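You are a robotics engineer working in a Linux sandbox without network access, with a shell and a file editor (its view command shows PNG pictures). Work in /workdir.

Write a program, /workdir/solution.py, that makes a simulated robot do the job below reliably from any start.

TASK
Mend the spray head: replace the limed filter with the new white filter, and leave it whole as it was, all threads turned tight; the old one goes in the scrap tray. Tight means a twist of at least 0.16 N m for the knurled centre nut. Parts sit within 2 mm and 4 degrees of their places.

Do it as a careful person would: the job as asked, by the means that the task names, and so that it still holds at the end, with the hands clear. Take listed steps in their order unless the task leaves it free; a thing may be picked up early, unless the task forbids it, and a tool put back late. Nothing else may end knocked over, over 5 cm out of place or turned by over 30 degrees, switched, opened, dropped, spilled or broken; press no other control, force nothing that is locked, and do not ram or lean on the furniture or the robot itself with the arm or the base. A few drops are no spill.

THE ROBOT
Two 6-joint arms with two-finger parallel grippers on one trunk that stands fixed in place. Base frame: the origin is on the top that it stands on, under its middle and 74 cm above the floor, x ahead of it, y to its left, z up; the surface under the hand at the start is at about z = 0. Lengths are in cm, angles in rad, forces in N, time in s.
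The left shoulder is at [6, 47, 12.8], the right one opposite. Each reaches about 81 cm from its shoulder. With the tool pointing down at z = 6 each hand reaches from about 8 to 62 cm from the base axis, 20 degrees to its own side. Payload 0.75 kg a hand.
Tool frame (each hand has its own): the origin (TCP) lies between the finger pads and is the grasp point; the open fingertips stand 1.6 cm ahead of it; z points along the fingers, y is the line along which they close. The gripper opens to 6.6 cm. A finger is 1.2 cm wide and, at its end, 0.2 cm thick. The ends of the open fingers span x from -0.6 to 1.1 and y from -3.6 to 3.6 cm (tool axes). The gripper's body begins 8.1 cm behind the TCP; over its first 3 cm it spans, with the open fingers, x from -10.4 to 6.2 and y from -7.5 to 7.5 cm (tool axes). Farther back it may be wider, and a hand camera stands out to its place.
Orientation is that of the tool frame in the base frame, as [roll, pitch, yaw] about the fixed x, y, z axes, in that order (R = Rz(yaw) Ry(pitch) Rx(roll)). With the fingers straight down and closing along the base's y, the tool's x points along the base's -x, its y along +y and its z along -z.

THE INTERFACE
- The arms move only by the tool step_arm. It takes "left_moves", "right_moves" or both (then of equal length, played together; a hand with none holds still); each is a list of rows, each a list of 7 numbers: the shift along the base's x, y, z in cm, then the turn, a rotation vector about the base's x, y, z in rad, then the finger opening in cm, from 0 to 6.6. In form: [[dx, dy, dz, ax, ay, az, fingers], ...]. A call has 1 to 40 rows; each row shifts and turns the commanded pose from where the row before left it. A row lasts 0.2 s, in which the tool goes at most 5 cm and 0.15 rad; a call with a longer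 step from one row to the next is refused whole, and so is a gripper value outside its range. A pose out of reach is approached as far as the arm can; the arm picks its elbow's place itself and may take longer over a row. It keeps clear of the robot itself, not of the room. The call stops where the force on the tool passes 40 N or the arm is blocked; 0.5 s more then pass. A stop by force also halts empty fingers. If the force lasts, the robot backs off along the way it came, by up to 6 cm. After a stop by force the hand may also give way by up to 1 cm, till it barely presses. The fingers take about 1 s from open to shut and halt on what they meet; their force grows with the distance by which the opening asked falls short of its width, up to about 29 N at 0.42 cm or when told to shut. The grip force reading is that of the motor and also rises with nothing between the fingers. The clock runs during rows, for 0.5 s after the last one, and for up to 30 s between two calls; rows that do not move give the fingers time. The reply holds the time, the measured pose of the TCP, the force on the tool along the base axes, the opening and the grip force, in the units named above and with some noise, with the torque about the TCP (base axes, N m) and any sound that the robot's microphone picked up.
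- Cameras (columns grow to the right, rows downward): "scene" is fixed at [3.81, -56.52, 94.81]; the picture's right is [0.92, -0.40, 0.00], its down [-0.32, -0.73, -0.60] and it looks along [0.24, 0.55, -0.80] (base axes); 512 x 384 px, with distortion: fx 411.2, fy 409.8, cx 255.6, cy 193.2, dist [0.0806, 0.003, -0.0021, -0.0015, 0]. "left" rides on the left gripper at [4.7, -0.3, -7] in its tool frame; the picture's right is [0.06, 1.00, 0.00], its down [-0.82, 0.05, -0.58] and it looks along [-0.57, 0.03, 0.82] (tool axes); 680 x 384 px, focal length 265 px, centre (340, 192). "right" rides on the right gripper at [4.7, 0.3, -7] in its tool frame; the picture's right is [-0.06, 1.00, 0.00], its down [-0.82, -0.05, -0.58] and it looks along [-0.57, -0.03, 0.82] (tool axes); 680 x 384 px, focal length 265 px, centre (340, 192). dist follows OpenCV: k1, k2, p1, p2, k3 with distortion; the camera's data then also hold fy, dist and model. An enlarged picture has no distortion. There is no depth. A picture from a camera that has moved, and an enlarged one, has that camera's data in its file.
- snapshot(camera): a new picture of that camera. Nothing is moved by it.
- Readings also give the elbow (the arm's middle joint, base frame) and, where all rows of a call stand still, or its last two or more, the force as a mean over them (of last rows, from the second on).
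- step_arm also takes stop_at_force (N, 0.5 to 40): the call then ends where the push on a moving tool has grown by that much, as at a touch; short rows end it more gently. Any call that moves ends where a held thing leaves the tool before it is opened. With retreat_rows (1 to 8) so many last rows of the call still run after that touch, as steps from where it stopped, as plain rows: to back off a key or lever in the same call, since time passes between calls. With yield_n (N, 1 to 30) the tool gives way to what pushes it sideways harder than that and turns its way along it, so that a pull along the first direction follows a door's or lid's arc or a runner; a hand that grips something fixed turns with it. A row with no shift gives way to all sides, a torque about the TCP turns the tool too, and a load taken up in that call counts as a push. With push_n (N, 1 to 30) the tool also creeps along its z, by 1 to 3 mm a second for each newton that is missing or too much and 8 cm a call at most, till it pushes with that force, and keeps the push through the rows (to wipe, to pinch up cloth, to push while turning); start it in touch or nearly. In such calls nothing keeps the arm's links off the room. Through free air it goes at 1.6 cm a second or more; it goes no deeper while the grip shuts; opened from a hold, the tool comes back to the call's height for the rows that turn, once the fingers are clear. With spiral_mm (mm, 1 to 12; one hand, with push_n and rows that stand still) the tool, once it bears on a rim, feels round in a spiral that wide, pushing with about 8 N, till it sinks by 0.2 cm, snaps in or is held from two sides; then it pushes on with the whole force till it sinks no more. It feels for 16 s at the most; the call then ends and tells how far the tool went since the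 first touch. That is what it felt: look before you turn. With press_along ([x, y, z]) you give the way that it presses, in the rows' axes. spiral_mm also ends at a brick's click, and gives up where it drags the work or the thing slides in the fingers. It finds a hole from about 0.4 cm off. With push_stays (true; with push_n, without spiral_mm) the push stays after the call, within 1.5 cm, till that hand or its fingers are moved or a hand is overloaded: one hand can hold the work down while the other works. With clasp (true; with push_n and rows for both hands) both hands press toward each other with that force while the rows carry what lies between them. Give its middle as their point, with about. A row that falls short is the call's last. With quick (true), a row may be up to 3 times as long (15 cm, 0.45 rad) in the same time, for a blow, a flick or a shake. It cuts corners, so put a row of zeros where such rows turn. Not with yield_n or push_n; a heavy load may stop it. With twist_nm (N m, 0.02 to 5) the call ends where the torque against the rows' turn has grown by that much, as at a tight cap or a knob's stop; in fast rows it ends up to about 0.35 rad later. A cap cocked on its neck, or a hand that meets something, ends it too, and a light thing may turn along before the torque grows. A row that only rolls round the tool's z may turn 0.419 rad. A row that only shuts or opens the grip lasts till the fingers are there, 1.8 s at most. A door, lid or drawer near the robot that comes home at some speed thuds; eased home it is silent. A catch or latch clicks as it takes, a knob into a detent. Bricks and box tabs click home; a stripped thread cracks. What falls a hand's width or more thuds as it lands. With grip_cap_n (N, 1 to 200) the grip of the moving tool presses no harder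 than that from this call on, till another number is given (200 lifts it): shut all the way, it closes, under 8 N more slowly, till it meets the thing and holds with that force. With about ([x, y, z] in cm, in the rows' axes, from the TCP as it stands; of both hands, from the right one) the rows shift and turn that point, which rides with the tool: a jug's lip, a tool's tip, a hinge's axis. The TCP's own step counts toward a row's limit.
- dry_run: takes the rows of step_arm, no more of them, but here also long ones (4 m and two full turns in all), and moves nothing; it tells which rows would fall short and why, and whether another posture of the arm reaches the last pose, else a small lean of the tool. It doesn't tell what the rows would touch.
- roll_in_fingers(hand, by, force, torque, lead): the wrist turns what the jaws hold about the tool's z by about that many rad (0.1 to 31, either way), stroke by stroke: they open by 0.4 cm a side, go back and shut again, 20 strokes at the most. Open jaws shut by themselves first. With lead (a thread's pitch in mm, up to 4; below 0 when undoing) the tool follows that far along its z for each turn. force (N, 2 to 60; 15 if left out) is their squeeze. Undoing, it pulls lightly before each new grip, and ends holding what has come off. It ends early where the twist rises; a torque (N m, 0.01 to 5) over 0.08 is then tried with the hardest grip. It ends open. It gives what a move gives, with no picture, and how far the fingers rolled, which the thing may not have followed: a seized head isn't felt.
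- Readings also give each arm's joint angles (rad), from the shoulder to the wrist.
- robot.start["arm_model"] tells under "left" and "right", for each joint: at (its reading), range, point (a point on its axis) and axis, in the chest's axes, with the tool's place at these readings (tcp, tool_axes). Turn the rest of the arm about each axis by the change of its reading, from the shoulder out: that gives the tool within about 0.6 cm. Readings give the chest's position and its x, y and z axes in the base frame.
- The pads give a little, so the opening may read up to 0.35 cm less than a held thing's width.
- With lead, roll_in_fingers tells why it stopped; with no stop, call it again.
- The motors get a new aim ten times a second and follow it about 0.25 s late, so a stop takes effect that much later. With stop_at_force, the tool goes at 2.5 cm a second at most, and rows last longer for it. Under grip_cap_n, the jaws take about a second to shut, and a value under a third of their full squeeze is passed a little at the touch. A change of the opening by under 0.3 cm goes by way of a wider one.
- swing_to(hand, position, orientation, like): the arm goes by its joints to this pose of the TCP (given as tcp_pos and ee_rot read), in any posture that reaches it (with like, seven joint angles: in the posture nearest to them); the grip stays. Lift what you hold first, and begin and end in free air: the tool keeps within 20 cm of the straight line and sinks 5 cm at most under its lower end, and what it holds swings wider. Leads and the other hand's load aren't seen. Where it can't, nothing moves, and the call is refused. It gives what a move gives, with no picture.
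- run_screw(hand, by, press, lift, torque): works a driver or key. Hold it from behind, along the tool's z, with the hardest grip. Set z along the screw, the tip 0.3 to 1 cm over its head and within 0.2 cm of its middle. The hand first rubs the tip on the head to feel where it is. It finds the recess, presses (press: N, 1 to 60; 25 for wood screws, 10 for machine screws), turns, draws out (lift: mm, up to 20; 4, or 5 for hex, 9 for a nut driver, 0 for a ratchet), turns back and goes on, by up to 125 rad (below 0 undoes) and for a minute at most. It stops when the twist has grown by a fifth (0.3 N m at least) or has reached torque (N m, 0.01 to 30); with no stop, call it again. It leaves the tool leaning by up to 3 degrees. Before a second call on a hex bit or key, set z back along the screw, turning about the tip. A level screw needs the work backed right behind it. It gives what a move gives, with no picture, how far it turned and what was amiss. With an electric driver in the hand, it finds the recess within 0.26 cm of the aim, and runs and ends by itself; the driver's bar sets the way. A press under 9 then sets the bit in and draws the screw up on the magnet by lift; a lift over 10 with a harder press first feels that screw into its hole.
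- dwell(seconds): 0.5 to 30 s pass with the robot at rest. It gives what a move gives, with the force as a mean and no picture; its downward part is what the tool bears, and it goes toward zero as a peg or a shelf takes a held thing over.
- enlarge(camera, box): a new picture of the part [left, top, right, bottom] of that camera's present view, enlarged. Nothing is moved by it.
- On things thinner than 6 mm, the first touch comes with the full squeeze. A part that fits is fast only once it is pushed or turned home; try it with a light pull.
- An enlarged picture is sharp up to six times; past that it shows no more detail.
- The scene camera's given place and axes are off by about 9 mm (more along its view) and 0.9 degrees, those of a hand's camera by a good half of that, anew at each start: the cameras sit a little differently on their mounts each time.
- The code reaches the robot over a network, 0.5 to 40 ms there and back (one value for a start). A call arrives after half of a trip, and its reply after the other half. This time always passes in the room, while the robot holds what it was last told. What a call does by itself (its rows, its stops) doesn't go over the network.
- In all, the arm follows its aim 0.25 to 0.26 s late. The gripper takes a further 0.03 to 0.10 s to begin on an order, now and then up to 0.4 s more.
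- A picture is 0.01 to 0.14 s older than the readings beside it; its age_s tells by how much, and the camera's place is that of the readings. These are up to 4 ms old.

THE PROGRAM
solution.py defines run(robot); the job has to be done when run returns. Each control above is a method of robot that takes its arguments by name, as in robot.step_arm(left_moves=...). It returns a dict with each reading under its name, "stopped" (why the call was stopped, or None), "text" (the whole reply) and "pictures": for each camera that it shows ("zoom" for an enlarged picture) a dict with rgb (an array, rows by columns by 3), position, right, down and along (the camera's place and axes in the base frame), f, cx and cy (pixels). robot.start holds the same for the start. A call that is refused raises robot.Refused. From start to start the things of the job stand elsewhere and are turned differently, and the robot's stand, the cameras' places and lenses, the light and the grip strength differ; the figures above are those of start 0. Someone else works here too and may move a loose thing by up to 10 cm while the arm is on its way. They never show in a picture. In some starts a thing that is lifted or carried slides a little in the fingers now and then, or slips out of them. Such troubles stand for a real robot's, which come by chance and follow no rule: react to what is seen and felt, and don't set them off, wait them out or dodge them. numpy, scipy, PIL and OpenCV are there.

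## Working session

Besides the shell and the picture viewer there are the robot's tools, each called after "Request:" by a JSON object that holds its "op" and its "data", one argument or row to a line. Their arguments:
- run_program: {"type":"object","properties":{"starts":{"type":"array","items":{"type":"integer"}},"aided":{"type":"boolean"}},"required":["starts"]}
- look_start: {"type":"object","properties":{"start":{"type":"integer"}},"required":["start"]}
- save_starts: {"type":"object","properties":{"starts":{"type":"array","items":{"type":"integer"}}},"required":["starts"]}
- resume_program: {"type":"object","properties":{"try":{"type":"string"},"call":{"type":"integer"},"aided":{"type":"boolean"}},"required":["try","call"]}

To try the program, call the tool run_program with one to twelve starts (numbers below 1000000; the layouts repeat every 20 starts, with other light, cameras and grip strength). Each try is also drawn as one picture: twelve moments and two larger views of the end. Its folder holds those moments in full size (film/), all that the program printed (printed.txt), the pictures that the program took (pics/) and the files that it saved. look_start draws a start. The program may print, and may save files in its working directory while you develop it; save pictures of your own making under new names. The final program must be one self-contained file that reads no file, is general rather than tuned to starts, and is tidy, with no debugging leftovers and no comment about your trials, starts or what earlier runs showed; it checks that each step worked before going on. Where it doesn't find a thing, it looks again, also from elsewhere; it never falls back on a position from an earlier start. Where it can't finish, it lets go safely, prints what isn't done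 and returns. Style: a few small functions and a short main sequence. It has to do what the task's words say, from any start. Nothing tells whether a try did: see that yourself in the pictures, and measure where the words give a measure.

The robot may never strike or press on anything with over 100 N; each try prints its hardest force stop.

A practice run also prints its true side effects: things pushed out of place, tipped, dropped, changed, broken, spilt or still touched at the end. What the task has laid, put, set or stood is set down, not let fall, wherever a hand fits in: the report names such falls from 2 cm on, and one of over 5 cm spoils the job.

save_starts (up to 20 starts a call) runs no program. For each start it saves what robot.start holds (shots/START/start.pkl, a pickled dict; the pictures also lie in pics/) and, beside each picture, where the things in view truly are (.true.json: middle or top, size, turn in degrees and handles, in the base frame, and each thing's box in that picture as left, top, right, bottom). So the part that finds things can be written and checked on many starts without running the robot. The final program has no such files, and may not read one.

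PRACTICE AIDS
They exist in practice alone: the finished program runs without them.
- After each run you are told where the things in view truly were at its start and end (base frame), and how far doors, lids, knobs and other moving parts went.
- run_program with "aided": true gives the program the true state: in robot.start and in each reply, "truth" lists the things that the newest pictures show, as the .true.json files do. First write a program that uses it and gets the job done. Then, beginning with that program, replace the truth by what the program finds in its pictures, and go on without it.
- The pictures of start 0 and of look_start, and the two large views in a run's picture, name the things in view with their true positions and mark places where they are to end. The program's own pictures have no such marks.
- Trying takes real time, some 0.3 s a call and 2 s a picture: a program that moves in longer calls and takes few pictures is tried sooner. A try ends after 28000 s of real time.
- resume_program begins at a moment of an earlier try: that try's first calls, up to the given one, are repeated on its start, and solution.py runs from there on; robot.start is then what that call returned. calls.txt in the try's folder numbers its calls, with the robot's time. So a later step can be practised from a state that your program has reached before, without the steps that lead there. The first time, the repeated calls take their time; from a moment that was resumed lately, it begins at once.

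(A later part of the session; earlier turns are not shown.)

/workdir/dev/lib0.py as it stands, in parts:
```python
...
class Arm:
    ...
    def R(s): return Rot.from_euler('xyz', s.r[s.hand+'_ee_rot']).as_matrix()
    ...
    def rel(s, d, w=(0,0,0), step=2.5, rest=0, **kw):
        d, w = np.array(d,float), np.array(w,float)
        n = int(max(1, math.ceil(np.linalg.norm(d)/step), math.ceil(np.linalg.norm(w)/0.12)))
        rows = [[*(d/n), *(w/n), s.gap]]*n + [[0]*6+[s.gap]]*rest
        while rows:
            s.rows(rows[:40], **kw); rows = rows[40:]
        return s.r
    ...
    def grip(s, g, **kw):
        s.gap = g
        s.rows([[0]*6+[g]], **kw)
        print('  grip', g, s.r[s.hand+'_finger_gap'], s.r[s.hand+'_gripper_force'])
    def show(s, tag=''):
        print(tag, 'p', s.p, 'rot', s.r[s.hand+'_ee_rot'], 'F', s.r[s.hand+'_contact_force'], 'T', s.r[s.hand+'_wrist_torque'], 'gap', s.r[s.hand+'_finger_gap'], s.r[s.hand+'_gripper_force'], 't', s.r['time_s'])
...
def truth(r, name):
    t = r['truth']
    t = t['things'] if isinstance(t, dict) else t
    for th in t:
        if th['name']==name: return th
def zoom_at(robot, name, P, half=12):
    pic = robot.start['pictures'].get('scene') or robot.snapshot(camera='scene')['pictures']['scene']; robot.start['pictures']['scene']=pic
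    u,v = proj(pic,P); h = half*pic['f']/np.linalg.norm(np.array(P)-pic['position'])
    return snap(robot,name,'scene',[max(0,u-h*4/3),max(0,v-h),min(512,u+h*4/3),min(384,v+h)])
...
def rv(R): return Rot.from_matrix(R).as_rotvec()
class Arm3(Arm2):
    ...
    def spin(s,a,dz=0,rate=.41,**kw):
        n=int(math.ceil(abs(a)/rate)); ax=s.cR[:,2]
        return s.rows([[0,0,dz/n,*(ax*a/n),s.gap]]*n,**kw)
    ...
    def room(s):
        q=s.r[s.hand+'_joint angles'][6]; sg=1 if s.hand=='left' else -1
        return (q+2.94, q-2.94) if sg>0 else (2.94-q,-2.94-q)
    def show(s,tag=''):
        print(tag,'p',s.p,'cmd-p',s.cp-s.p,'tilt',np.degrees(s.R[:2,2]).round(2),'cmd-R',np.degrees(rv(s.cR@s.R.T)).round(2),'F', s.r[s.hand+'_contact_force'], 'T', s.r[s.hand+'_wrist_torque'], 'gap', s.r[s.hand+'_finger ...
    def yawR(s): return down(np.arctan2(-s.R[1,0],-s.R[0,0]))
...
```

```bash
cd /workdir; cat dev/e9.py; cat dev/pnp.py; cat dev/mont.py; tail -40 runs/012_start16/printed.txt
```

```text
def run(robot):
    L = Arm3(robot,'left'); L.gap=6.6
    off=np.array([.06,.1,0]); h = np.array([30.8,14,0])+off; R=down(-.3)
    def fit(name,spot,zg,gap,zhover,zseat,err,release=True):
        spot=np.array([*spot,0])+off
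        L.goto([*L.p[:2],17.5],R); L.goto(spot+[0,0,17.5],R); L.grip(gap); L.goto(spot+[0,0,zg+2.5],R); L.slide(spot+[0,0,zg],R)
        L.grip(0); L.show('shut'); L.goto(spot+[0,0,18.5],R); L.goto(h+[0,0,18.0],R)
        L.slide(h+[*err,zhover],R); tr(zoom_at(robot,name+'_s',h+[0,0,12],5))
        touch(L,(h+[*err,0])[:2],R,zseat-.5,step=.35,force=9); tr(zoom_at(robot,name+'_s2',h+[0,0,11],5))
        if L.p[2]>zseat+.25:
            print('stuck'); touch(L,h[:2],R,zseat-.5,step=.05,force=14); touch(L,h[:2],R,zseat-.5,step=.3,force=12); tr(zoom_at(robot,name+'_s3',h+[0,0,11],5))
        if release:
            L.rel([0,0,.5]); L.grip(6.6); L.rel([0,0,4]); tr(zoom_at(robot,name+'_s4',h+[0,0,11],5))
    fit('filter',[19.9,21.9],2.3,4.6,16,10.1,[.15,0])
    fit('shell',[24.5,33.2],2.6,6.6,12,10.4,[.15,0])
    fit('rose',[33,26.8],2.0,6.6,15.6,12.4,[0,.15])
    fit('nut',[27,24.9],1.9,4,15.6,14.4,[.1,0],False)
import numpy as np, cv2, pickle, sys
from scipy.spatial.transform import Rotation as Rot
from scipy.optimize import least_squares
np.set_printoptions(precision=3, suppress=True, linewidth=200)
def axes(pic):
    M=np.stack([pic['right'],pic['down'],pic['along']],1); U,_,V=np.linalg.svd(M); return U@V
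def prj(pic,C,p,P):
    d=(np.asarray(P)-p)@C
    return d[...,:2]/d[...,2:]*pic['f']+[pic['cx'],pic['cy']]
def dots(pic,r):
    g=cv2.cvtColor(pic['rgb'],cv2.COLOR_RGB2GRAY).astype(np.float32)
    k=int(r*3.5)|1
    op=cv2.morphologyEx(cv2.GaussianBlur(g,(0,0),.8),cv2.MORPH_OPEN,cv2.getStructuringElement(cv2.MORPH_ELLIPSE,(k,k)))
    th=cv2.GaussianBlur(g,(0,0),.8)-op
    m=((th>22)&(op<110)).astype(np.uint8)
    n,lab,st,ce=cv2.connectedComponentsWithStats(m)
    out=[]
    for i in range(1,n):
        if 0.4*np.pi*r*r<st[i,4]<2.6*np.pi*r*r and max(st[i,2:4])<3.6*r:
            yy,xx=np.nonzero(lab==i); w=th[yy,xx]; w=np.clip(w-0.3*w.max(),0,None)
            out.append([(xx*w).sum()/w.sum()+.5,(yy*w).sum()/w.sum()+.5])
    return np.array(out)
def screws(pic):
    rgb=pic['rgb'].astype(np.float32); rgb=cv2.GaussianBlur(rgb,(0,0),1)
    b=(rgb[...,2]-rgb[...,0])/(rgb.sum(2)+30)
    m=(b>0.07).astype(np.uint8)
    cs,h=cv2.findContours(m,cv2.RETR_CCOMP,cv2.CHAIN_APPROX_NONE)
    out=[]
    for c,hh in zip(cs,h[0]):
        if hh[3]>=0 and len(c)>15:
            e=cv2.fitEllipse(c)
            if abs(cv2.contourArea(c)/(np.pi/4*e[1][0]*e[1][1])-1)<.08: out.append([e[0][0]+.5,e[0][1]+.5,*e[1]])
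    return np.array(out).reshape(-1,4)
def ring(ro,ri,z=0):
    a=np.arange(12)*np.pi/6
    return np.vstack([np.c_[ro*np.cos(a),ro*np.sin(a),a*0+z],np.c_[ri*np.cos(a+np.pi/12),ri*np.sin(a+np.pi/12),a*0+z]])
def load(d,n):
    r=pickle.load(open(f'{d}/b{n}.pkl','rb')); rr=pickle.load(open(f'{d}/r{n}.pkl','rb'))
    return r['pictures']['zoom'],rr
def back(pic,uv,z):
    C=axes(pic); d=np.c_[(uv-[pic['cx'],pic['cy']])/pic['f'],np.ones(len(uv))]@C.T
    return pic['position']+d*((z-pic['position'][2])/d[:,2:])
if __name__=='__main__':
    for d,h in (('runs/005_start16',[30.8,14,11.8]),('runs/005_start0',[30.8,19,11.8])):
      for n in (0,2,5,8):
        pic,rr=load(d,n); h=np.array(h)
        r=0.1*pic['f']/((h-pic['position'])@pic['along'])
        D=dots(pic,r); P=back(pic,D,h[2])[:,:2]-h[:2]; P=P[np.hypot(*P.T)<3.2]
        print(n,r,len(P),P.mean(0)); S=screws(pic); print(S, back(pic,S[:,:2],0.5)-h)
        if n==0:
            c=P.mean(0)
            for it in range(5):
                rad=np.hypot(*(P-c).T); o=rad>2.05
                c=least_squares(lambda c:np.hypot(*(P[o]-c[:2]).T)-c[2],[*c,2.3]).x[:2]
            print(c,np.c_[np.hypot(*(P-c).T),np.degrees(np.arctan2(*(P-c).T[::-1]))%30].T)
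import sys,glob
from PIL import Image, ImageDraw
d=sys.argv[1]; cols=int(sys.argv[2]); names=sys.argv[3:]
ims=[Image.open(f'{d}/{n}.png' if not n.endswith('.png') else f'{d}/{n}').convert('RGB') for n in names]
w=max(i.width for i in ims); h=max(i.height for i in ims)
W=Image.new('RGB',(w*cols,h*((len(ims)+cols-1)//cols)))
for i,im in enumerate(ims):
    ImageDraw.Draw(im).text((3,3),names[i],fill=(255,255,0))
    W.paste(im,((i%cols)*w,(i//cols)*h))
W.save('/workdir/pics/m.png')
      T knurled centre nut [27.0, 24.9, 0.7] [2.7, 2.7, 1.4] -123.0 0 [0.0, 1.4]
      T limed filter [30.8, 14.1, 9.1] [3.3, 3.3, 2.5] -87.0 0 [7.8, 10.3]
  grip 6.6 6.61 0.1
      T white filter [28.2, -4.9, 1.3] [3.3, 3.3, 2.5] 21.0 0 [0.0, 2.5]
      T chrome shell [30.9, 14.0, 9.3] [5.4, 5.4, 3.0] -89.0 0 [7.8, 10.8]
      T spray rose [30.7, 14.0, 11.1] [5.5, 5.5, 1.4] -89.0 0 [10.4, 11.8]
      T knurled centre nut [27.0, 24.9, 0.7] [2.7, 2.7, 1.4] -123.0 0 [0.0, 1.4]
      T limed filter [30.8, 14.1, 9.1] [3.3, 3.3, 2.5] -87.0 0 [7.8, 10.3]
  goto [29.73 14.33 17.5 ] err [ 0.05 -0.18 -0.11] [ 0.196 -0.061 -0.32 ] F [-0.4, 0.9, -3.3] t 387.7
  goto [27.06 25.   17.5 ] err [ 0.1  -0.29  1.36] [-0.815 -0.59   0.42 ] F [3.6, -5.0, 2.6] t 389.2
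  grip 4 4.01 0.1
  goto [27.06 25.    4.4 ] err [-0.07  0.34  0.9 ] [-1.176 -0.775 -0.1  ] F [1.1, -2.4, 2.0] t 392.1
    slide [27.   25.13  4.34] lat [-0.06  0.13] [-0.87 -0.57 -0.15] F [1.2, -0.2, 2.0]
    slide [26.97 25.11  3.39] lat [-0.09  0.11] [ 0.05 -0.14 -0.09] F [-1.4, 2.4, 1.0]
    slide [27.07 24.9   2.93] lat [ 0.01 -0.1 ] [-0.08 -0.34 -0.03] F [0.5, -0.2, 2.1]
    slide [27.1  24.76  2.31] lat [ 0.04 -0.24] [-0.34 -0.01 -0.09] F [0.3, -1.8, 2.5]
    slide [27.19 24.98  1.91] lat [ 0.13 -0.02] [-0.41 -0.05 -0.09] F [0.9, -1.0, 2.5]
  grip 0 2.55 33.1
shut p [27.18 25.    1.84] cmd-p [ 0.209 -0.003 -1.03 ] tilt [-0.08 -0.25] cmd-R [2.18 0.16 0.06] F [-0.3, 0.1, 8.1] T [0.12, 0.14, 0.0] gap 2.55 33.1 t 398.7
  goto [27.06 25.   18.5 ] err [-0.19  0.05 -1.34] [ 1.27   1.466 -0.103] F [-0.3, 0.3, -2.6] t 400.6
  goto [30.86 14.1  18.  ] err [0.11 0.1  0.77] [-0.659 -1.057  0.306] F [-3.8, 5.0, -2.0] t 402.1
    slide [31.02 13.94 18.35] lat [ 0.06 -0.16] [-0.55 -1.09  0.31] F [-0.4, -0.1, 0.7]
    slide [30.86 13.99 17.65] lat [-0.1  -0.11] [-0.37 -0.49 -0.21] F [-1.6, 2.0, -0.2]
    slide [30.8  14.15 17.1 ] lat [-0.16  0.05] [-0.09 -0.39 -0.15] F [0.9, -1.0, 2.2]
    slide [31.1  14.05 16.37] lat [ 0.14 -0.05] [ 0.16 -0.17 -0.09] F [0.6, -0.7, 3.1]
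    slide [31.02 14.16 15.6 ] lat [0.06 0.06] [ 0.09 -0.03 -0.09] F [0.2, -1.7, 2.6]
      T white filter [28.2, -4.9, 1.3] [3.3, 3.3, 2.5] 21.0 0 [0.0, 2.5]
      T chrome shell [30.9, 14.0, 9.3] [5.4, 5.4, 3.0] -89.0 0 [7.8, 10.8]
      T spray rose [30.7, 14.0, 11.1] [5.5, 5.5, 1.4] -89.0 0 [10.4, 11.8]
      T knurled centre nut [30.9, 14.1, 14.5] [2.7, 2.7, 1.4] -122.0 0 [13.8, 15.2]
      T limed filter [30.8, 14.1, 9.1] [3.3, 3.3, 2.5] -87.0 0 [7.8, 10.3]
   touch p [31.07 14.12 15.41] cmd-p [ 0.187  0.021 -0.95 ] tilt [ 0.19 -0.16] cmd-R [1.77 0.5  0.21] F [0.4, -0.7, 2.1] T [0.16, 0.06, 0.0] gap 2.55 32.5 t 408.8
   touch p [30.93 14.07 15.01] cmd-p [ 0.25   0.057 -0.9  ] tilt [-0.17 -0.16] cmd-R [1.84 0.22 0.07] F [0.9, -0.6, 2.7] T [0.14, 0.09, -0.02] gap 2.55 33.0 t 409.7
   touch p [31.04 14.06 14.68] cmd-p [ 0.161  0.088 -0.92 ] tilt [-0.06 -0.2 ] cmd-R [1.94 0.26 0.04] F [0.6, -0.9, 3.3] T [0.18, 0.12, 0.0] gap 2.55 32.8 t 410.6
   touch p [30.96 14.06 14.38] cmd-p [ 0.185  0.116 -0.97 ] tilt [-0.06 -0.2 ] cmd-R [2.02 0.23 0.01] F [2.6, -2.9, 12.8] T [0.21, 0.19, -0.03] gap 2.55 32.6 t 411.5
      T white filter [28.2, -4.9, 1.3] [3.3, 3.3, 2.5] 21.0 0 [0.0, 2.5]
      T chrome shell [30.9, 14.0, 9.3] [5.4, 5.4, 3.0] -89.0 0 [7.8, 10.8]
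      T spray rose [30.7, 14.0, 11.1] [5.5, 5.5, 1.4] -89.0 0 [10.4, 11.8]
      T knurled centre nut [30.8, 14.0, 13.2] [2.7, 2.7, 1.4] -122.0 0 [12.5, 13.9]
      T limed filter [30.8, 14.1, 9.1] [3.3, 3.3, 2.5] -87.0 0 [7.8, 10.3]
```

```bash
cd /workdir; cat > dev/e10.py <<'EOF'
def run(robot):
    L = Arm3(robot,'left'); L.gap=0
    L.cR=Rot.from_rotvec(np.radians([2.02,.23,.01]))​.as_matrix()@L.R
    L.cp=L.p+[.185,.116,-.97]
    h=np.array([30.86,14.1,0])
    L.show('start'); print(L.room)
    def nut():
        r=zoom_at(robot,'z',h+[0,0,12],5); t=truth(r,'knurled centre nut'); print('     NUT',t['centre'],t['yaw'],t['tilt'], 'rose',truth(r,'spray rose')['yaw'],truth(r,'spray rose')['centre'])
    for k in range(9):
        a=L.room[0]-.05
        L.spin(a,dz=-a/6.283*.125,twist_nm=.1); L.show('spun %.2f'%a); print(L.r['text'][-300:] if L.r['stopped'] else ''); nut()
        if L.r['stopped']: break
        L.grip(3.6)
        L.spin(L.room[1]+.05); L.show('back')
        L.rel([*( (h-L.p)[:2]*.7),0],rest=1); L.show('corr')
        L.grip(0); L.show('grip')
    for k in range(6):
        if L.room[0]<.5:
            L.grip(3.6); L.spin(-3); L.grip(0)
        L.spin(.15,rate=.05); L.show('more'); print(L.r['text'][-200:]); nut()
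EOF
sed -i 's/\xe2\x80\x8b//g' dev/e10.py
cat dev/lib0.py dev/e10.py > solution.py; python3 -c "import ast;ast.parse(open('solution.py').read())"
```

```text
(no output)
```

Request:
{"op": "resume_program", "data": {
  "try": "runs/012_start16",
  "call": 389,
  "aided": true
}}

```text
start 16: the program ran to its end; ended at 446 s after 30 calls; force stops 0; side effects: spray nut is still touched; picture: runs/013_start16/film.png
truly, at the start (base frame, cm): white filter middle [28.2, -4.9, 1.3], turned 21.0 degrees; chrome shell middle [30.8, 14.0, 9.3], turned -90.0 degrees; spray rose middle [30.8, 14.0, 11.1], turned -90.0 degrees; knurled centre nut middle [30.8, 14.0, 12.5], turned -90.0 degrees; scrap tray top [24.7, -20.1, 0.4], turned -86.0 degrees; scrap tray middle [24.7, -20.1, 1.5], turned -86.0 degrees; leaflet middle [54.2, 17.6, 13.3], turned -74.0 degrees
truly, at the end (base frame, cm): white filter middle [28.2, -4.9, 1.3], turned 21.0 degrees; chrome shell middle [30.8, 14.0, 9.3], turned -134.0 degrees; spray rose middle [30.8, 14.0, 11.1], turned -132.0 degrees; knurled centre nut middle [30.8, 14.0, 12.9], turned 105.0 degrees; scrap tray top [24.7, -20.1, 0.4], turned -86.0 degrees; leaflet middle [54.2, 17.6, 13.3], turned -74.0 degrees; scrap tray middle [24.7, -20.1, 1.5], turned -86.0 degrees
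9] F [1.3, -2.5, 1.9] T [0.15, 0.0, 0.09] gap 2.54 33.2 t 435.8

right_elbow: [12.65, -35.25, 40.46]
left joints allow a turn about the tool's z of: [0.873, -5.061]
chest position: [0.01, -0.0, 12.77]
chest axes: [[1.0, 0.0, 0.0], [0.0, 1.0, 0.0], [0.0, 0.0, 1.0]]
     NUT [30.8, 14.0, 13.0] 151.0 0 rose -169.0 [30.8, 14.0, 11.1]
more p [30.87 14.06 13.54] cmd-p [0. 0. 0.] tilt [-2.4   3.45] cmd-R [ 0.03  0.07 -1.46] F [0.8, -1.9, 1.0] T [0.2, -0.03, 0.05] gap 2.54 32.7 t 437.1

right_elbow: [12.65, -35.25, 40.46]
left joints allow a turn about the tool's z of: [0.873, -5.236]
chest position: [0.01, -0.0, 12.77]
chest axes: [[1.0, 0.0, 0.0], [0.0, 1.0, 0.0], [0.0, 0.0, 1.0]]
     NUT [30.8, 14.0, 13.0] 142.0 0 rose -170.0 [30.8, 13.9, 11.1]
more p [30.87 14.06 13.54] cmd-p [0. 0. 0.] tilt [-2.6   3.34] cmd-R [ 0.14 -0.13 -1.35] F [-1.1, 1.3, -3.3] T [-0.04, -0.2, 0.06] gap 2.54 33.0 t 438.4
elbow: [12.65, -35.25, 40.46]
left joints allow a turn about the tool's z of: [0.698, -5.411]
chest position: [0.01, -0.0, 12.77]
chest axes: [[1.0, 0.0, -0.0001], [0.0, 1.0, 0.0], [0.0001, 0.0, 1.0]]
     NUT [30.8, 14.0, 13.0] 133.0 0 rose -170.0 [30.8, 13.9, 11.1]
more p [30.88 14.06 13.54] cmd-p [-0.01  0.    0.  ] tilt [-2.86  3.2 ] cmd-R [ 0.28 -0.4  -1.36] F [-1.0, 1.4, -2.0] T [-0.01, -0.23, 0.06] gap 2.54 32.7 t 439.7

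right_elbow: [12.65, -35.25, 40.46]
left joints allow a turn about the tool's z of: [0.524, -5.411]
chest position: [0.01, -0.0, 12.77]
chest axes: [[1.0, 0.0, 0.0], [0.0, 1.0, 0.0], [0.0, 0.0, 1.0]]
     NUT [30.8, 14.0, 13.0] 124.0 0 rose -170.0 [30.8, 13.9, 11.1]
  grip 3.6 3.6 0.0
  grip 0 2.55 32.9
more p [30.74 14.06 13.77] cmd-p [ 0.13  0.   -0.23] tilt [-2.67  5.67] cmd-R [-2.2  -0.16 -1.56] F [-2.8, 2.2, 4.2] T [-0.05, -0.05, 0.05] gap 2.55 32.9 t 445.1
elbow: [12.65, -35.25, 40.46]
left joints allow a turn about the tool's z of: [3.316, -2.618]
chest position: [0.01, -0.0, 12.77]
chest axes: [[1.0, 0.0, 0.0001], [0.0, 1.0, 0.0], [-0.0001, 0.0, 1.0]]
     NUT [30.8, 14.0, 12.9] 114.0 0 rose -132.0 [30.8, 14.0, 11.1]
more p [30.75 14.08 13.76] cmd-p [ 0.12 -0.02 -0.22] tilt [-2.65  5.7 ] cmd-R [-2.23 -0.15 -1.47] F [-0.3, -0.8, 5.2] T [0.12, 0.02, 0.09] gap 2.54 32.8 t 446.4
elbow: [12.65, -35.25, 40.46]
left joints allow a turn about the tool's z of: [3.142, -2.793]
chest position: [0.01, -0.0, 12.77]
chest axes: [[1.0, 0.0, 0.0001], [0.0, 1.0, 0.0], [-0.0001, 0.0, 1.0]]
     NUT [30.8, 14.0, 12.9] 105.0 0 rose -132.0 [30.8, 14.0, 11.1]
```

```bash
cd /workdir; grep -v -e elbow -e chest -e '^$' runs/013_start16/printed.txt | cut -c1-220
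```

```text
start p [30.97 14.05 14.41] cmd-p [ 0.185  0.116 -0.97 ] tilt [-0.06 -0.2 ] cmd-R [2.02 0.23 0.01] F [1.6, -3.3, 12.6] T [0.2, 0.21, -0.03] gap 2.54 32.8 t 411.5
(3.5629999999999997, -2.317)
spun 3.51 p [30.73 14.04 14.32] cmd-p [ 0.425  0.126 -0.95 ] tilt [-0.47  4.  ] cmd-R [-2.19 -0.14 -0.89] F [0.2, 1.3, 7.7] T [-0.15, 0.1, 0.05] gap 2.57 32.6 t 413.8
     NUT [30.8, 14.0, 13.2] 40.0 0 rose -88.0 [30.9, 14.0, 11.1]
  grip 3.6 3.55 0.0
back p [30.85 14.44 13.76] cmd-p [ 0.305 -0.274 -0.39 ] tilt [0.65 3.86] cmd-R [-2.04  0.92  0.59] F [-4.3, 5.8, -2.0] T [-0.14, -0.08, 0.06] gap 3.55 0.1 t 418.5
corr p [30.79 14.17 13.79] cmd-p [ 0.372 -0.242 -0.42 ] tilt [0.54 4.08] cmd-R [-2.26  0.82  0.08] F [-3.2, 5.4, -1.7] T [-0.14, -0.05, 0.01] gap 3.55 0.0 t 419.4
  grip 0 2.53 32.9
grip p [30.77 14.14 13.79] cmd-p [ 0.392 -0.212 -0.42 ] tilt [0.54 4.08] cmd-R [-2.26  0.82  0.08] F [-0.8, 3.0, 3.3] T [-0.05, 0.18, -0.02] gap 2.53 32.9 t 420.3
spun 5.79 p [30.8  14.02 13.69] cmd-p [ 0.362 -0.092 -0.435] tilt [-0.53  4.85] cmd-R [-3.04 -0.19 -0.85] F [-0.4, -0.5, 6.0] T [0.15, 0.11, 0.04] gap 2.53 33.0 t 424.2
     NUT [30.8, 14.0, 13.1] 70.0 0 rose 39.0 [30.8, 14.1, 11.1]
  grip 3.6 3.61 0.1
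back p [30.75 14.18 13.57] cmd-p [ 0.412 -0.252 -0.315] tilt [0.81 3.89] cmd-R [-2.08  1.05  1.  ] F [-3.9, 4.7, -1.7] T [-0.11, -0.14, -0.04] gap 3.61 0.1 t 428.8
corr p [30.8  14.08 13.64] cmd-p [ 0.439 -0.208 -0.385] tilt [0.77 3.9 ] cmd-R [-2.08  1.04  0.49] F [-3.0, 4.7, -1.2] T [-0.12, -0.13, -0.04] gap 3.61 0.0 t 429.7
  grip 0 2.54 33.4
grip p [30.8  14.05 13.62] cmd-p [ 0.439 -0.178 -0.365] tilt [0.59 4.15] cmd-R [-2.33  0.88  0.09] F [-4.2, 5.8, 0.2] T [-0.17, -0.07, 0.0] gap 2.54 33.4 t 430.8
   STOPPED stopped in row 15 (left hand): the torque grew by the amount asked; the commanded pose is now the measured one
spun 5.79 p [30.87 14.06 13.54] cmd-p [0. 0. 0.] tilt [-2.38  3.54] cmd-R [0. 0. 0.] F [-0.6, 2.0, 2.5] T [-0.21, -0.08, -0.01] gap 2.54 33.5 t 434.5
w: [12.65, -35.25, 40.46]
left joints allow a turn about the tool's z of: [1.047, -4.887]
stopped in row 15 (left hand): the torque grew by the amount asked; the commanded pose is now the measured one
     NUT [30.8, 14.0, 13.0] 158.0 0 rose -169.0 [30.9, 14.0, 11.1]
more p [30.87 14.06 13.54] cmd-p [0. 0. 0.] tilt [-2.33  3.44] cmd-R [ 0.04  0.15 -1.59] F [1.3, -2.5, 1.9] T [0.15, 0.0, 0.09] gap 2.54 33.2 t 435.8
left joints allow a turn about the tool's z of: [0.873, -5.061]
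     NUT [30.8, 14.0, 13.0] 151.0 0 rose -169.0 [30.8, 14.0, 11.1]
more p [30.87 14.06 13.54] cmd-p [0. 0. 0.] tilt [-2.4   3.45] cmd-R [ 0.03  0.07 -1.46] F [0.8, -1.9, 1.0] T [0.2, -0.03, 0.05] gap 2.54 32.7 t 437.1
left joints allow a turn about the tool's z of: [0.873, -5.236]
     NUT [30.8, 14.0, 13.0] 142.0 0 rose -170.0 [30.8, 13.9, 11.1]
more p [30.87 14.06 13.54] cmd-p [0. 0. 0.] tilt [-2.6   3.34] cmd-R [ 0.14 -0.13 -1.35] F [-1.1, 1.3, -3.3] T [-0.04, -0.2, 0.06] gap 2.54 33.0 t 438.4
left joints allow a turn about the tool's z of: [0.698, -5.411]
     NUT [30.8, 14.0, 13.0] 133.0 0 rose -170.0 [30.8, 13.9, 11.1]
more p [30.88 14.06 13.54] cmd-p [-0.01  0.    0.  ] tilt [-2.86  3.2 ] cmd-R [ 0.28 -0.4  -1.36] F [-1.0, 1.4, -2.0] T [-0.01, -0.23, 0.06] gap 2.54 32.7 t 439.7
left joints allow a turn about the tool's z of: [0.524, -5.411]
     NUT [30.8, 14.0, 13.0] 124.0 0 rose -170.0 [30.8, 13.9, 11.1]
  grip 3.6 3.6 0.0
  grip 0 2.55 32.9
more p [30.74 14.06 13.77] cmd-p [ 0.13  0.   -0.23] tilt [-2.67  5.67] cmd-R [-2.2  -0.16 -1.56] F [-2.8, 2.2, 4.2] T [-0.05, -0.05, 0.05] gap 2.55 32.9 t 445.1
left joints allow a turn about the tool's z of: [3.316, -2.618]
     NUT [30.8, 14.0, 12.9] 114.0 0 rose -132.0 [30.8, 14.0, 11.1]
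more p [30.75 14.08 13.76] cmd-p [ 0.12 -0.02 -0.22] tilt [-2.65  5.7 ] cmd-R [-2.23 -0.15 -1.47] F [-0.3, -0.8, 5.2] T [0.12, 0.02, 0.09] gap 2.54 32.8 t 446.4
left joints allow a turn about the tool's z of: [3.142, -2.793]
     NUT [30.8, 14.0, 12.9] 105.0 0 rose -132.0 [30.8, 14.0, 11.1]
```

```bash
cd /workdir; tail -5 runs/012_start16/calls.txt | cut -c1-300; cat > dev/e10.py <<'EOF'
def run(robot):
    L = Arm3(robot,'left'); L.gap=0
    L.cp=L.p+[.185,.116,-.97]
    h=np.array([30.86,14.1,13.9])
    L.show('start'); print(L.room)
    def nut():
        r=zoom_at(robot,'z',h+[0,0,-1.9],5); t=truth(r,'knurled centre nut'); print('     NUT',t['centre'],t['yaw'],t['tilt'], 'rose',truth(r,'spray rose')['yaw'],truth(r,'spray rose')['centre'])
    for k in range(9):
        a=L.room[0]-.05
        L.spin(a,dz=-a/6.283*.125,twist_nm=.12); L.show('spun %.2f'%a); nut()
        if L.r['stopped']: break
        L.grip(3.6)
        L.spin(L.room[1]+.05); L.show('back')
        L.rel((h-L.p)*.8,rv(L.yawR()@L.R.T)*.7,rest=1); L.show('corr')
        L.grip(0); L.show('grip')
    for k in range(14):
        if L.room[0]<.5:
            L.grip(3.6); L.spin(-3); L.grip(0)
        L.spin(.1,rate=.05); L.show('more'); print(L.r['left_joint angles'][6], [l for l in L.r['text'].split('\n') if 'sound' in l or 'heard' in l]); nut()
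    L.grip(3.6); L.show('open'); nut()
EOF
cat dev/lib0.py dev/e10.py > solution.py; python3 -c "import ast;ast.parse(open('solution.py').read())"
```

```text
386 408.8 s step_arm
387 409.7 s step_arm
388 410.6 s step_arm
389 411.5 s step_arm
390 411.5 s enlarge
```

Request:
{"op": "resume_program", "data": {
  "try": "runs/012_start16",
  "call": 389,
  "aided": true
}}

```text
start 16: the program ran to its end; ended at 475 s after 60 calls; force stops 0; side effects: none; picture: runs/014_start16/film.png
truly, at the start (base frame, cm): white filter middle [28.2, -4.9, 1.3], turned 21.0 degrees; chrome shell middle [30.8, 14.0, 9.3], turned -90.0 degrees; spray rose middle [30.8, 14.0, 11.1], turned -90.0 degrees; knurled centre nut middle [30.8, 14.0, 12.5], turned -90.0 degrees; scrap tray top [24.7, -20.1, 0.4], turned -86.0 degrees; scrap tray middle [24.7, -20.1, 1.5], turned -86.0 degrees; leaflet middle [54.2, 17.6, 13.3], turned -74.0 degrees
truly, at the end (base frame, cm): white filter middle [28.2, -4.9, 1.3], turned 21.0 degrees; chrome shell middle [30.8, 14.0, 9.3], turned -102.0 degrees; spray rose middle [30.8, 14.1, 11.1], turned -102.0 degrees; knurled centre nut middle [30.8, 14.0, 12.7], turned 149.0 degrees; scrap tray top [24.7, -20.1, 0.4], turned -86.0 degrees; leaflet middle [54.2, 17.6, 13.3], turned -74.0 degrees; scrap tray middle [24.7, -20.1, 1.5], turned -86.0 degrees
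60.3
-2.194 []
     NUT [30.8, 14.0, 12.7] -159.0 0 rose -92.0 [30.7, 14.0, 11.1]
more p [30.73 14.09 13.43] cmd-p [ 0.01 -0.07  0.01] tilt [-1.03 -0.03] cmd-R [-0.02 -0.46 -2.47] F [-2.2, 3.5, -0.6] T [0.0, -0.23, 0.16] gap 2.52 33.0 t 461.4
-2.288 []
     NUT [30.8, 14.0, 12.7] -165.0 0 rose -94.0 [30.7, 14.0, 11.1]
more p [30.73 14.1  13.42] cmd-p [ 0.01 -0.08  0.02] tilt [-1.13 -0.13] cmd-R [ 0.09 -0.55 -2.12] F [0.7, 0.0, 0.1] T [0.25, -0.29, 0.12] gap 2.52 33.2 t 462.5
-2.396 []
     NUT [30.8, 14.0, 12.7] -171.0 0 rose -99.0 [30.7, 14.0, 11.1]
more p [30.74 14.12 13.43] cmd-p [ 0.   -0.1   0.01] tilt [-1.29 -0.15] cmd-R [ 0.11 -0.72 -2.07] F [-1.8, 1.3, -0.3] T [0.17, -0.29, 0.15] gap 2.53 32.9 t 463.7
-2.501 []
     NUT [30.8, 14.0, 12.7] -176.0 0 rose -102.0 [30.8, 13.9, 11.1]
  grip 3.6 3.6 0.0
  grip 0 2.53 32.6
more p [30.67 14.09 13.65] cmd-p [ 0.07 -0.07 -0.21] tilt [-0.94  1.83] cmd-R [-1.86 -0.33 -1.64] F [-1.7, 3.5, 5.0] T [-0.13, 0.02, 0.01] gap 2.53 33.0 t 468.6
0.412 []
     NUT [30.8, 14.0, 12.7] 178.0 0 rose -102.0 [30.8, 14.1, 11.1]
more p [30.68 14.11 13.65] cmd-p [ 0.06 -0.09 -0.21] tilt [-0.87  1.85] cmd-R [-1.88 -0.26 -1.75] F [-1.9, 2.0, 4.1] T [-0.06, -0.08, 0.01] gap 2.53 33.6 t 469.7
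0.314 []
     NUT [30.8, 14.0, 12.7] 172.0 0 rose -102.0 [30.8, 14.1, 11.1]
more p [30.69 14.12 13.65] cmd-p [ 0.05 -0.1  -0.21] tilt [-0.91  1.83] cmd-R [-1.86 -0.31 -1.7 ] F [-4.2, 6.2, 0.0] T [-0.13, -0.16, 0.05] gap 2.55 32.9 t 470.9
0.213 []
     NUT [30.8, 14.0, 12.7] 166.0 0 rose -102.0 [30.8, 14.1, 11.1]
more p [30.7  14.13 13.64] cmd-p [ 0.04 -0.11 -0.2 ] tilt [-0.86  1.95] cmd-R [-1.99 -0.24 -2.04] F [-1.2, 2.3, 5.3] T [0.03, 0.29, 0.06] gap 2.55 33.6 t 471.9
0.12 []
     NUT [30.8, 14.0, 12.7] 161.0 0 rose -102.0 [30.8, 14.1, 11.1]
more p [30.71 14.14 13.64] cmd-p [ 0.03 -0.12 -0.2 ] tilt [-0.66  2.02] cmd-R [-2.06 -0.05 -2.21] F [-2.4, 2.9, 5.8] T [0.1, 0.18, 0.07] gap 2.55 33.1 t 473.0
0.023 []
     NUT [30.8, 14.0, 12.7] 155.0 0 rose -102.0 [30.8, 14.1, 11.1]
more p [30.72 14.16 13.64] cmd-p [ 0.02 -0.14 -0.2 ] tilt [-0.54  2.02] cmd-R [-2.05  0.07 -1.81] F [0.2, 1.3, 9.2] T [0.28, 0.18, 0.04] gap 2.55 32.7 t 474.1
-0.082 []
     NUT [30.8, 14.0, 12.7] 149.0 0 rose -102.0 [30.8, 14.1, 11.1]
  grip 3.6 3.63 0.1
open p [30.72 14.   13.63] cmd-p [ 0.02  0.02 -0.19] tilt [-0.17  1.65] cmd-R [-1.67  0.44 -1.59] F [1.0, -1.2, 0.8] T [0.17, 0.14, 0.01] gap 3.63 0.1 t 475.2
     NUT [30.8, 14.0, 12.7] 149.0 0 rose -102.0 [30.8, 14.1, 11.1]
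```

```bash
cd /workdir; grep -v -e elbow -e chest -e '^$' runs/014_start16/printed.txt | cut -c1-220
```

```text
start p [30.97 14.05 14.41] cmd-p [ 0.185  0.116 -0.97 ] tilt [-0.06 -0.2 ] cmd-R [0. 0. 0.] F [1.6, -3.3, 12.6] T [0.2, 0.21, -0.03] gap 2.54 32.8 t 411.5
(3.5629999999999997, -2.317)
spun 3.51 p [30.71 14.13 14.32] cmd-p [ 0.445  0.036 -0.95 ] tilt [-0.57  0.1 ] cmd-R [-0.31 -0.51 -0.8 ] F [-2.3, 4.5, 7.2] T [0.01, 0.0, 0.04] gap 2.53 33.2 t 413.8
     NUT [30.8, 14.0, 13.2] 38.0 0 rose -88.0 [30.9, 14.0, 11.1]
  grip 3.6 3.62 0.0
back p [30.87 14.23 13.92] cmd-p [ 0.285 -0.064 -0.55 ] tilt [-0.53  0.46] cmd-R [-0.66 -0.48  0.91] F [-0.1, -0.1, 1.0] T [0.13, 0.05, 0.03] gap 3.62 0.1 t 418.4
corr p [30.9  14.17 13.85] cmd-p [ 0.247 -0.108 -0.496] tilt [-0.34  0.29] cmd-R [-0.81 -0.66  0.22] F [1.5, -0.9, 2.4] T [0.16, 0.1, -0.03] gap 3.62 0.0 t 419.3
  grip 0 2.53 33.0
grip p [30.83 14.09 13.84] cmd-p [ 0.317 -0.028 -0.486] tilt [-0.38  0.09] cmd-R [-0.61 -0.7   0.22] F [1.1, -2.5, 6.9] T [0.15, 0.12, 0.03] gap 2.53 33.0 t 420.2
spun 5.78 p [30.84 14.08 13.73] cmd-p [ 0.307 -0.018 -0.491] tilt [-0.19  0.03] cmd-R [-0.55 -0.51 -0.69] F [-1.3, 1.2, 0.0] T [-0.09, -0.05, -0.02] gap 2.53 33.2 t 424.1
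     NUT [30.8, 14.0, 13.1] 70.0 0 rose -88.0 [30.9, 14.0, 11.1]
  grip 3.6 3.66 0.0
back p [30.91 14.1  13.69] cmd-p [ 0.237 -0.038 -0.451] tilt [-0.01  0.12] cmd-R [-0.64 -0.32  0.67] F [0.5, -0.5, 1.1] T [-0.05, 0.03, 0.02] gap 3.66 0.0 t 428.7
corr p [30.85 14.08 13.68] cmd-p [ 0.257 -0.018 -0.273] tilt [-0.13  0.07] cmd-R [-0.68 -0.45  0.05] F [-0.6, -0.5, 0.3] T [-0.12, -0.14, 0.02] gap 3.66 0.1 t 429.6
  grip 0 2.52 33.2
grip p [30.83 14.07 13.68] cmd-p [ 0.277 -0.008 -0.273] tilt [-0.13  0.07] cmd-R [-0.68 -0.45  0.05] F [0.1, 0.2, 0.7] T [-0.03, -0.08, 0.0] gap 2.52 33.2 t 430.6
spun 5.78 p [30.88 14.07 13.58] cmd-p [ 0.227 -0.008 -0.288] tilt [-0.19  0.03] cmd-R [-0.64 -0.51 -0.46] F [1.8, -3.3, 0.5] T [0.14, -0.08, 0.05] gap 2.51 33.0 t 434.5
     NUT [30.8, 14.0, 12.9] 99.0 0 rose -88.0 [30.9, 14.0, 11.1]
  grip 3.6 3.6 0.2
back p [30.82 14.09 13.52] cmd-p [ 0.287 -0.028 -0.228] tilt [-0.33  0.11] cmd-R [-0.72 -0.65  1.02] F [0.8, -0.3, 0.2] T [-0.11, -0.14, 0.01] gap 3.6 0.1 t 439.0
corr p [30.8  14.27 13.52] cmd-p [ 0.339 -0.2    0.076] tilt [-0.35  0.6 ] cmd-R [-1.29 -0.9   0.16] F [-1.7, 3.3, -2.1] T [-0.15, -0.09, -0.02] gap 3.6 0.2 t 439.9
  grip 0 2.53 33.1
grip p [30.75 14.23 13.54] cmd-p [ 0.389 -0.16   0.056] tilt [-0.35  0.6 ] cmd-R [-1.29 -0.9   0.16] F [0.3, -0.6, 0.4] T [-0.06, 0.18, -0.03] gap 2.53 33.1 t 440.9
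spun 5.78 p [30.69 14.16 13.44] cmd-p [ 0.449 -0.09   0.041] tilt [-0.51  0.65] cmd-R [-1.34 -1.06 -0.63] F [-3.0, 2.9, -0.8] T [-0.09, -0.14, 0.05] gap 2.53 32.8 t 445.2
     NUT [30.8, 14.0, 12.8] 130.0 0 rose -88.0 [30.9, 14.0, 11.1]
  grip 3.6 3.63 0.0
back p [30.74 14.17 13.45] cmd-p [ 0.399 -0.1    0.031] tilt [-0.28  0.63] cmd-R [-1.32 -0.83  0.9 ] F [-0.7, 0.5, 0.6] T [0.07, 0.08, -0.02] gap 3.63 0.0 t 449.8
corr p [30.76 14.18 13.47] cmd-p [ 0.475 -0.166  0.371] tilt [-0.45  0.56] cmd-R [-1.68 -1.2   0.39] F [-1.8, 1.8, -2.4] T [-0.15, -0.13, -0.02] gap 3.63 0.1 t 450.6
  grip 0 2.54 33.3
grip p [30.79 14.2  13.49] cmd-p [ 0.445 -0.186  0.351] tilt [-0.56  0.51] cmd-R [-1.64 -1.3   0.39] F [-1.9, 3.2, -3.2] T [-0.07, -0.14, 0.02] gap 2.54 33.3 t 451.6
   STOPPED stopped in row 14 (left hand): the torque grew by the amount asked; the commanded pose is now the measured one
spun 5.77 p [30.74 14.02 13.44] cmd-p [0. 0. 0.] tilt [-0.58 -0.01] cmd-R [0. 0. 0.] F [1.3, -1.5, 0.5] T [0.01, 0.09, -0.06] gap 2.52 33.1 t 454.8
     NUT [30.8, 14.0, 12.7] -133.0 0 rose -77.0 [30.8, 14.0, 11.1]
more p [30.73 14.02 13.44] cmd-p [0.01 0.   0.  ] tilt [-0.6   0.08] cmd-R [-0.11 -0.02 -1.6 ] F [-1.6, 2.6, 0.2] T [-0.12, -0.09, 0.04] gap 2.52 33.0 t 455.9
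-1.798 []
     NUT [30.8, 14.0, 12.7] -137.0 0 rose -78.0 [30.8, 14.0, 11.1]
more p [30.73 14.03 13.44] cmd-p [ 0.01 -0.01  0.  ] tilt [-0.59  0.14] cmd-R [-0.17 -0.01 -2.12] F [-0.9, 1.3, 0.4] T [-0.1, -0.11, 0.07] gap 2.52 33.0 t 457.0
-1.888 []
     NUT [30.8, 14.0, 12.7] -142.0 0 rose -80.0 [30.8, 13.9, 11.1]
more p [30.73 14.04 13.44] cmd-p [ 0.01 -0.02  0.  ] tilt [-0.72  0.04] cmd-R [-0.08 -0.14 -2.18] F [-0.8, 1.3, -0.2] T [-0.03, -0.18, 0.09] gap 2.52 33.1 t 458.1
-1.99 []
     NUT [30.8, 14.0, 12.7] -148.0 0 rose -83.0 [30.8, 14.0, 11.1]
more p [30.73 14.06 13.43] cmd-p [ 0.01 -0.04  0.01] tilt [-0.92 -0.03] cmd-R [-0.01 -0.34 -2.01] F [-2.2, 4.4, 0.5] T [0.01, -0.2, 0.11] gap 2.52 33.4 t 459.2
-2.094 []
     NUT [30.8, 14.0, 12.7] -154.0 0 rose -88.0 [30.8, 13.9, 11.1]
more p [30.73 14.07 13.43] cmd-p [ 0.01 -0.05  0.01] tilt [-0.97 -0.01] cmd-R [-0.03 -0.4  -2.12] F [-2.9, 3.8, 1.4] T [0.14, -0.3, 0.15] gap 2.52 32.8 t 460.3
-2.194 []
     NUT [30.8, 14.0, 12.7] -159.0 0 rose -92.0 [30.7, 14.0, 11.1]
more p [30.73 14.09 13.43] cmd-p [ 0.01 -0.07  0.01] tilt [-1.03 -0.03] cmd-R [-0.02 -0.46 -2.47] F [-2.2, 3.5, -0.6] T [0.0, -0.23, 0.16] gap 2.52 33.0 t 461.4
-2.288 []
     NUT [30.8, 14.0, 12.7] -165.0 0 rose -94.0 [30.7, 14.0, 11.1]
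more p [30.73 14.1  13.42] cmd-p [ 0.01 -0.08  0.02] tilt [-1.13 -0.13] cmd-R [ 0.09 -0.55 -2.12] F [0.7, 0.0, 0.1] T [0.25, -0.29, 0.12] gap 2.52 33.2 t 462.5
-2.396 []
     NUT [30.8, 14.0, 12.7] -171.0 0 rose -99.0 [30.7, 14.0, 11.1]
more p [30.74 14.12 13.43] cmd-p [ 0.   -0.1   0.01] tilt [-1.29 -0.15] cmd-R [ 0.11 -0.72 -2.07] F [-1.8, 1.3, -0.3] T [0.17, -0.29, 0.15] gap 2.53 32.9 t 463.7
-2.501 []
     NUT [30.8, 14.0, 12.7] -176.0 0 rose -102.0 [30.8, 13.9, 11.1]
  grip 3.6 3.6 0.0
  grip 0 2.53 32.6
more p [30.67 14.09 13.65] cmd-p [ 0.07 -0.07 -0.21] tilt [-0.94  1.83] cmd-R [-1.86 -0.33 -1.64] F [-1.7, 3.5, 5.0] T [-0.13, 0.02, 0.01] gap 2.53 33.0 t 468.6
0.412 []
     NUT [30.8, 14.0, 12.7] 178.0 0 rose -102.0 [30.8, 14.1, 11.1]
more p [30.68 14.11 13.65] cmd-p [ 0.06 -0.09 -0.21] tilt [-0.87  1.85] cmd-R [-1.88 -0.26 -1.75] F [-1.9, 2.0, 4.1] T [-0.06, -0.08, 0.01] gap 2.53 33.6 t 469.7
0.314 []
     NUT [30.8, 14.0, 12.7] 172.0 0 rose -102.0 [30.8, 14.1, 11.1]
more p [30.69 14.12 13.65] cmd-p [ 0.05 -0.1  -0.21] tilt [-0.91  1.83] cmd-R [-1.86 -0.31 -1.7 ] F [-4.2, 6.2, 0.0] T [-0.13, -0.16, 0.05] gap 2.55 32.9 t 470.9
0.213 []
     NUT [30.8, 14.0, 12.7] 166.0 0 rose -102.0 [30.8, 14.1, 11.1]
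more p [30.7  14.13 13.64] cmd-p [ 0.04 -0.11 -0.2 ] tilt [-0.86  1.95] cmd-R [-1.99 -0.24 -2.04] F [-1.2, 2.3, 5.3] T [0.03, 0.29, 0.06] gap 2.55 33.6 t 471.9
0.12 []
     NUT [30.8, 14.0, 12.7] 161.0 0 rose -102.0 [30.8, 14.1, 11.1]
more p [30.71 14.14 13.64] cmd-p [ 0.03 -0.12 -0.2 ] tilt [-0.66  2.02] cmd-R [-2.06 -0.05 -2.21] F [-2.4, 2.9, 5.8] T [0.1, 0.18, 0.07] gap 2.55 33.1 t 473.0
0.023 []
     NUT [30.8, 14.0, 12.7] 155.0 0 rose -102.0 [30.8, 14.1, 11.1]
more p [30.72 14.16 13.64] cmd-p [ 0.02 -0.14 -0.2 ] tilt [-0.54  2.02] cmd-R [-2.05  0.07 -1.81] F [0.2, 1.3, 9.2] T [0.28, 0.18, 0.04] gap 2.55 32.7 t 474.1
-0.082 []
     NUT [30.8, 14.0, 12.7] 149.0 0 rose -102.0 [30.8, 14.1, 11.1]
  grip 3.6 3.63 0.1
open p [30.72 14.   13.63] cmd-p [ 0.02  0.02 -0.19] tilt [-0.17  1.65] cmd-R [-1.67  0.44 -1.59] F [1.0, -1.2, 0.8] T [0.17, 0.14, 0.01] gap 3.63 0.1 t 475.2
     NUT [30.8, 14.0, 12.7] 149.0 0 rose -102.0 [30.8, 14.1, 11.1]
```

```bash
cd /workdir; for i in 2 3 4 5 6; do echo "== e$i"; cat dev/e$i.py | head -40; done; wc -l runs/*/printed.txt
```

```text
== e2
def run(robot):
    L = Arm(robot,'left'); K=Kin(robot.start,'left')
    h = np.array(truth(robot.start,'knurled centre nut')['centre'])
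    st=dict(p=L.p.copy(),R=L.R.copy())
    def q(): return np.array(L.r['left_joint angles'])[K.J]
    def cmd(p,R,**kw):
        L.rel(p-st['p'],Rot.from_matrix(R@st['R'].T).as_rotvec(),**kw); st['p']=p.copy(); st['R']=R.copy()
    def rep(tag):
        qc=K.ik(st['p'],st['R'],q()); qm=K.ik(L.p,L.R,q())
        print(tag,'t',L.r['time_s'],'perr',L.p-st['p'],'lag mrad',np.round((qc-qm)*1000,1),'qread-qm',np.round((q()-qm)*1000,1),'F',L.r['left_contact_force'],L.r['left_wrist_torque'])
        return qc,qm
    rep('start')
    cmd(h+[0,0,7],down()); rep('moved')
    for i in range(4):
        L.r=robot.dwell(seconds=0.5); rep('dwell')
    qc0=K.ik(st['p'],st['R'],q())
    n=0
    for j in range(6):
        for a in (0.03,0,-0.03,0):
            qq=qc0.copy(); qq[j]+=a
            p,R,_=K.fk(qq); cmd(p,R); rep(f'j{j} {a}')
            L.r=robot.dwell(seconds=1); rep('      dw')
            if a==0:
                r=snap(robot,f'b{n}','left',[250,10,450,170]); pickle.dump(L.r,open(f'r{n}.pkl','wb')); n+=1
== e3
def run(robot):
    L = Arm(robot,'left'); K=Kin(robot.start,'left')
    h = np.array(truth(robot.start,'spray rose')['centre'])+[0,0,.7]
    st=dict(p=L.p.copy(),R=L.R.copy())
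    def cmd(p,R,**kw):
        L.rel(p-st['p'],Rot.from_matrix(R@st['R'].T).as_rotvec(),**kw); st['p']=p.copy(); st['R']=R.copy()
    n=0
    def T(y=0,a=0,b=0): return Rot.from_rotvec([a,b,0]).as_matrix()@down(y)
    poses=[([0,0,7],T()),([0,0,12],T()),([0,0,18],T()),([0,0,7],T()),([0,0,7],T(.8)),([0,0,7],T(1.57)),([0,0,7],T(0)),([0,0,7],T(-.8)),([0,0,7],T(-1.57)),([0,0,7],T(-2.2)),
       ([0,0,7],T()),([0,0,7],T(0,.15,0)),([0,0,7],T(0,-.15,0)),([0,0,7],T(0,0,.15)),([0,0,7],T(0,0,-.15)),
       ([-8,0,7],T()),([-14,0,7],T()),([-8,8,7],T()),([-8,16,7],T(-.5)),([-8,-8,7],T(.3)),([-12,-8,-2],T(.5)),([-12,8,-2],T(-.5)),([-12,14,-6],T(-.7)),([-12,14,7],T(-.7)),([0,0,7],T())]
    for d,R in poses:
        cmd(h+d,R,rest=3)
        Rm=L.R
        pic=dict(position=L.p+Rm@[4.7,-.3,-7],right=Rm@[.06,1,0],down=Rm@[-.82,.05,-.58],along=Rm@[-.57,.03,.82],f=265,cx=340,cy=192)
        u,v=proj(pic,h); s=265*4.5/((h-pic['position'])@pic['along'])+20
        box=[max(0,u-s*1.3),max(0,v-s),min(680,u+s*1.3),min(384,v+s)]
        if box[3]-box[1]<30: continue
        snap(robot,f'b{n}','left',box); pickle.dump(L.r,open(f'r{n}.pkl','wb')); n+=1
== e4
def run(robot):
    L = Arm2(robot,'left')
    h = np.array([30.8+.06,14+.1,0]); R=down(-.6)
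    L.goto(h+[0,0,18],R); L.grip(4.0)
    L.slide(h+[0,0,13.7],R)
    snap(robot,'a0','left'); zoom_at(robot,'s0',h+[0,0,13],5)
    L.grip(0); L.show(); 
    snap(robot,'a1','left',[240,80,440,240]); zoom_at(robot,'s1',h+[0,0,13],5)
    for i in range(4):
        L.r=robot.roll_in_fingers(hand='left',by=-12.5,lead=-1.25,force=25,torque=1.0)
        print(L.r['text'].split('\n')[0:1], {k:v for k,v in L.r.items() if not k.startswith(('left_','right_','chest','truth','text','pictures'))}); L.show()
        tr(zoom_at(robot,f's2{i}',h+[0,0,13],5))
        if L.r['left_gripper_force']>5: break
== e5
import time
def run(robot):
    L = Arm2(robot,'left')
    h = np.array([30.8+.06,14+.1,0]); R=down(-.6)
    L.goto(h+[0,0,18],R); L.grip(4.0)
    def spin(a,dz=0,**kw):
        n=int(math.ceil(abs(a)/.4)); ax=L.R[:,2]*0+[0,0,-1]
        L.rows([[0,0,dz/n,*(ax*a/n),L.gap]]*n,**kw)
    key="left joints allow a turn about the tool's z of"
    print(L.r[key], L.r['left_joint angles'])
    spin(L.r[key][0]-.15); print(L.r[key], L.r['left_joint angles']); L.show()
    Rs=L.R; yaw=np.arctan2(-Rs[1,0],-Rs[0,0]); R=down(yaw)
    L.slide(h+[0,0,13.7],R)
    for i in range(16):
        t0=time.time()
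        L.grip(0); L.show('shut')
        spin(-5.6,.11); L.show('turned'); z0=L.p[2]
        if i>=5:
            L.rel([0,0,2.0],step=.7,rest=1); L.show('pulled')
            if L.p[2]-z0>.5:
                tr(zoom_at(robot,f'free',h+[0,0,13],5)); break
            L.rel([0,0,-2.0],step=.7,rest=1); L.show('eased')
        L.grip(3.6)
        spin(5.6); L.show('back')
        L.fine(h+[0,0,13.7+.11*(i+1)],R,n=2)
        r=zoom_at(robot,f's2{i}',h+[0,0,13],5); print(i,truth(r,'knurled centre nut'),time.time()-t0)
    L.rel([0,0,2]); snap(robot,'a0','left'); tr(zoom_at(robot,f'free2',h+[0,0,13],5))
== e6
def run(robot):
    L = Arm3(robot,'left')
    h = np.array([30.8+.06,14+.1,0]); R=down(-.6)
    L.goto(h+[0,0,17],R); L.grip(4.0)
    L.slide(h+[0,0,13.8],R); L.show('there')
    L.grip(0); L.show('shut')
    for i in range(12):
        L.rel([0,0,.3],rest=1); L.show('pull')
        if L.r['stopped']: break
    L.grip(4); L.rel([0,0,1.5]); L.slide(h+[0,0,14.0],R); L.show('there'); L.grip(0); L.show('shut')
    for i in range(7):
        L.rel([0,0,-.3],rest=1); L.show('push')
    snap(robot,'a1','left',[240,80,440,240]); zoom_at(robot,'s1',h+[0,0,13],5)
    L.rel([0,0,2.1]); L.show()
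    for i in range(8):
        L.rel([.2,0,0],rest=1); L.show('x')
   36 runs/002_start16/printed.txt
   46 runs/003_start16/printed.txt
   54 runs/004_start16/printed.txt
    0 runs/005_start0/printed.txt
    0 runs/005_start16/printed.txt
   35 runs/006_start16/printed.txt
   60 runs/007_start16/printed.txt
   14 runs/008_start16/printed.txt
   45 runs/009_start16/printed.txt
   80 runs/010_start16/printed.txt
  156 runs/011_start16/printed.txt
  242 runs/012_start16/printed.txt
   67 runs/013_start16/printed.txt
   80 runs/014_start16/printed.txt
  915 total
```

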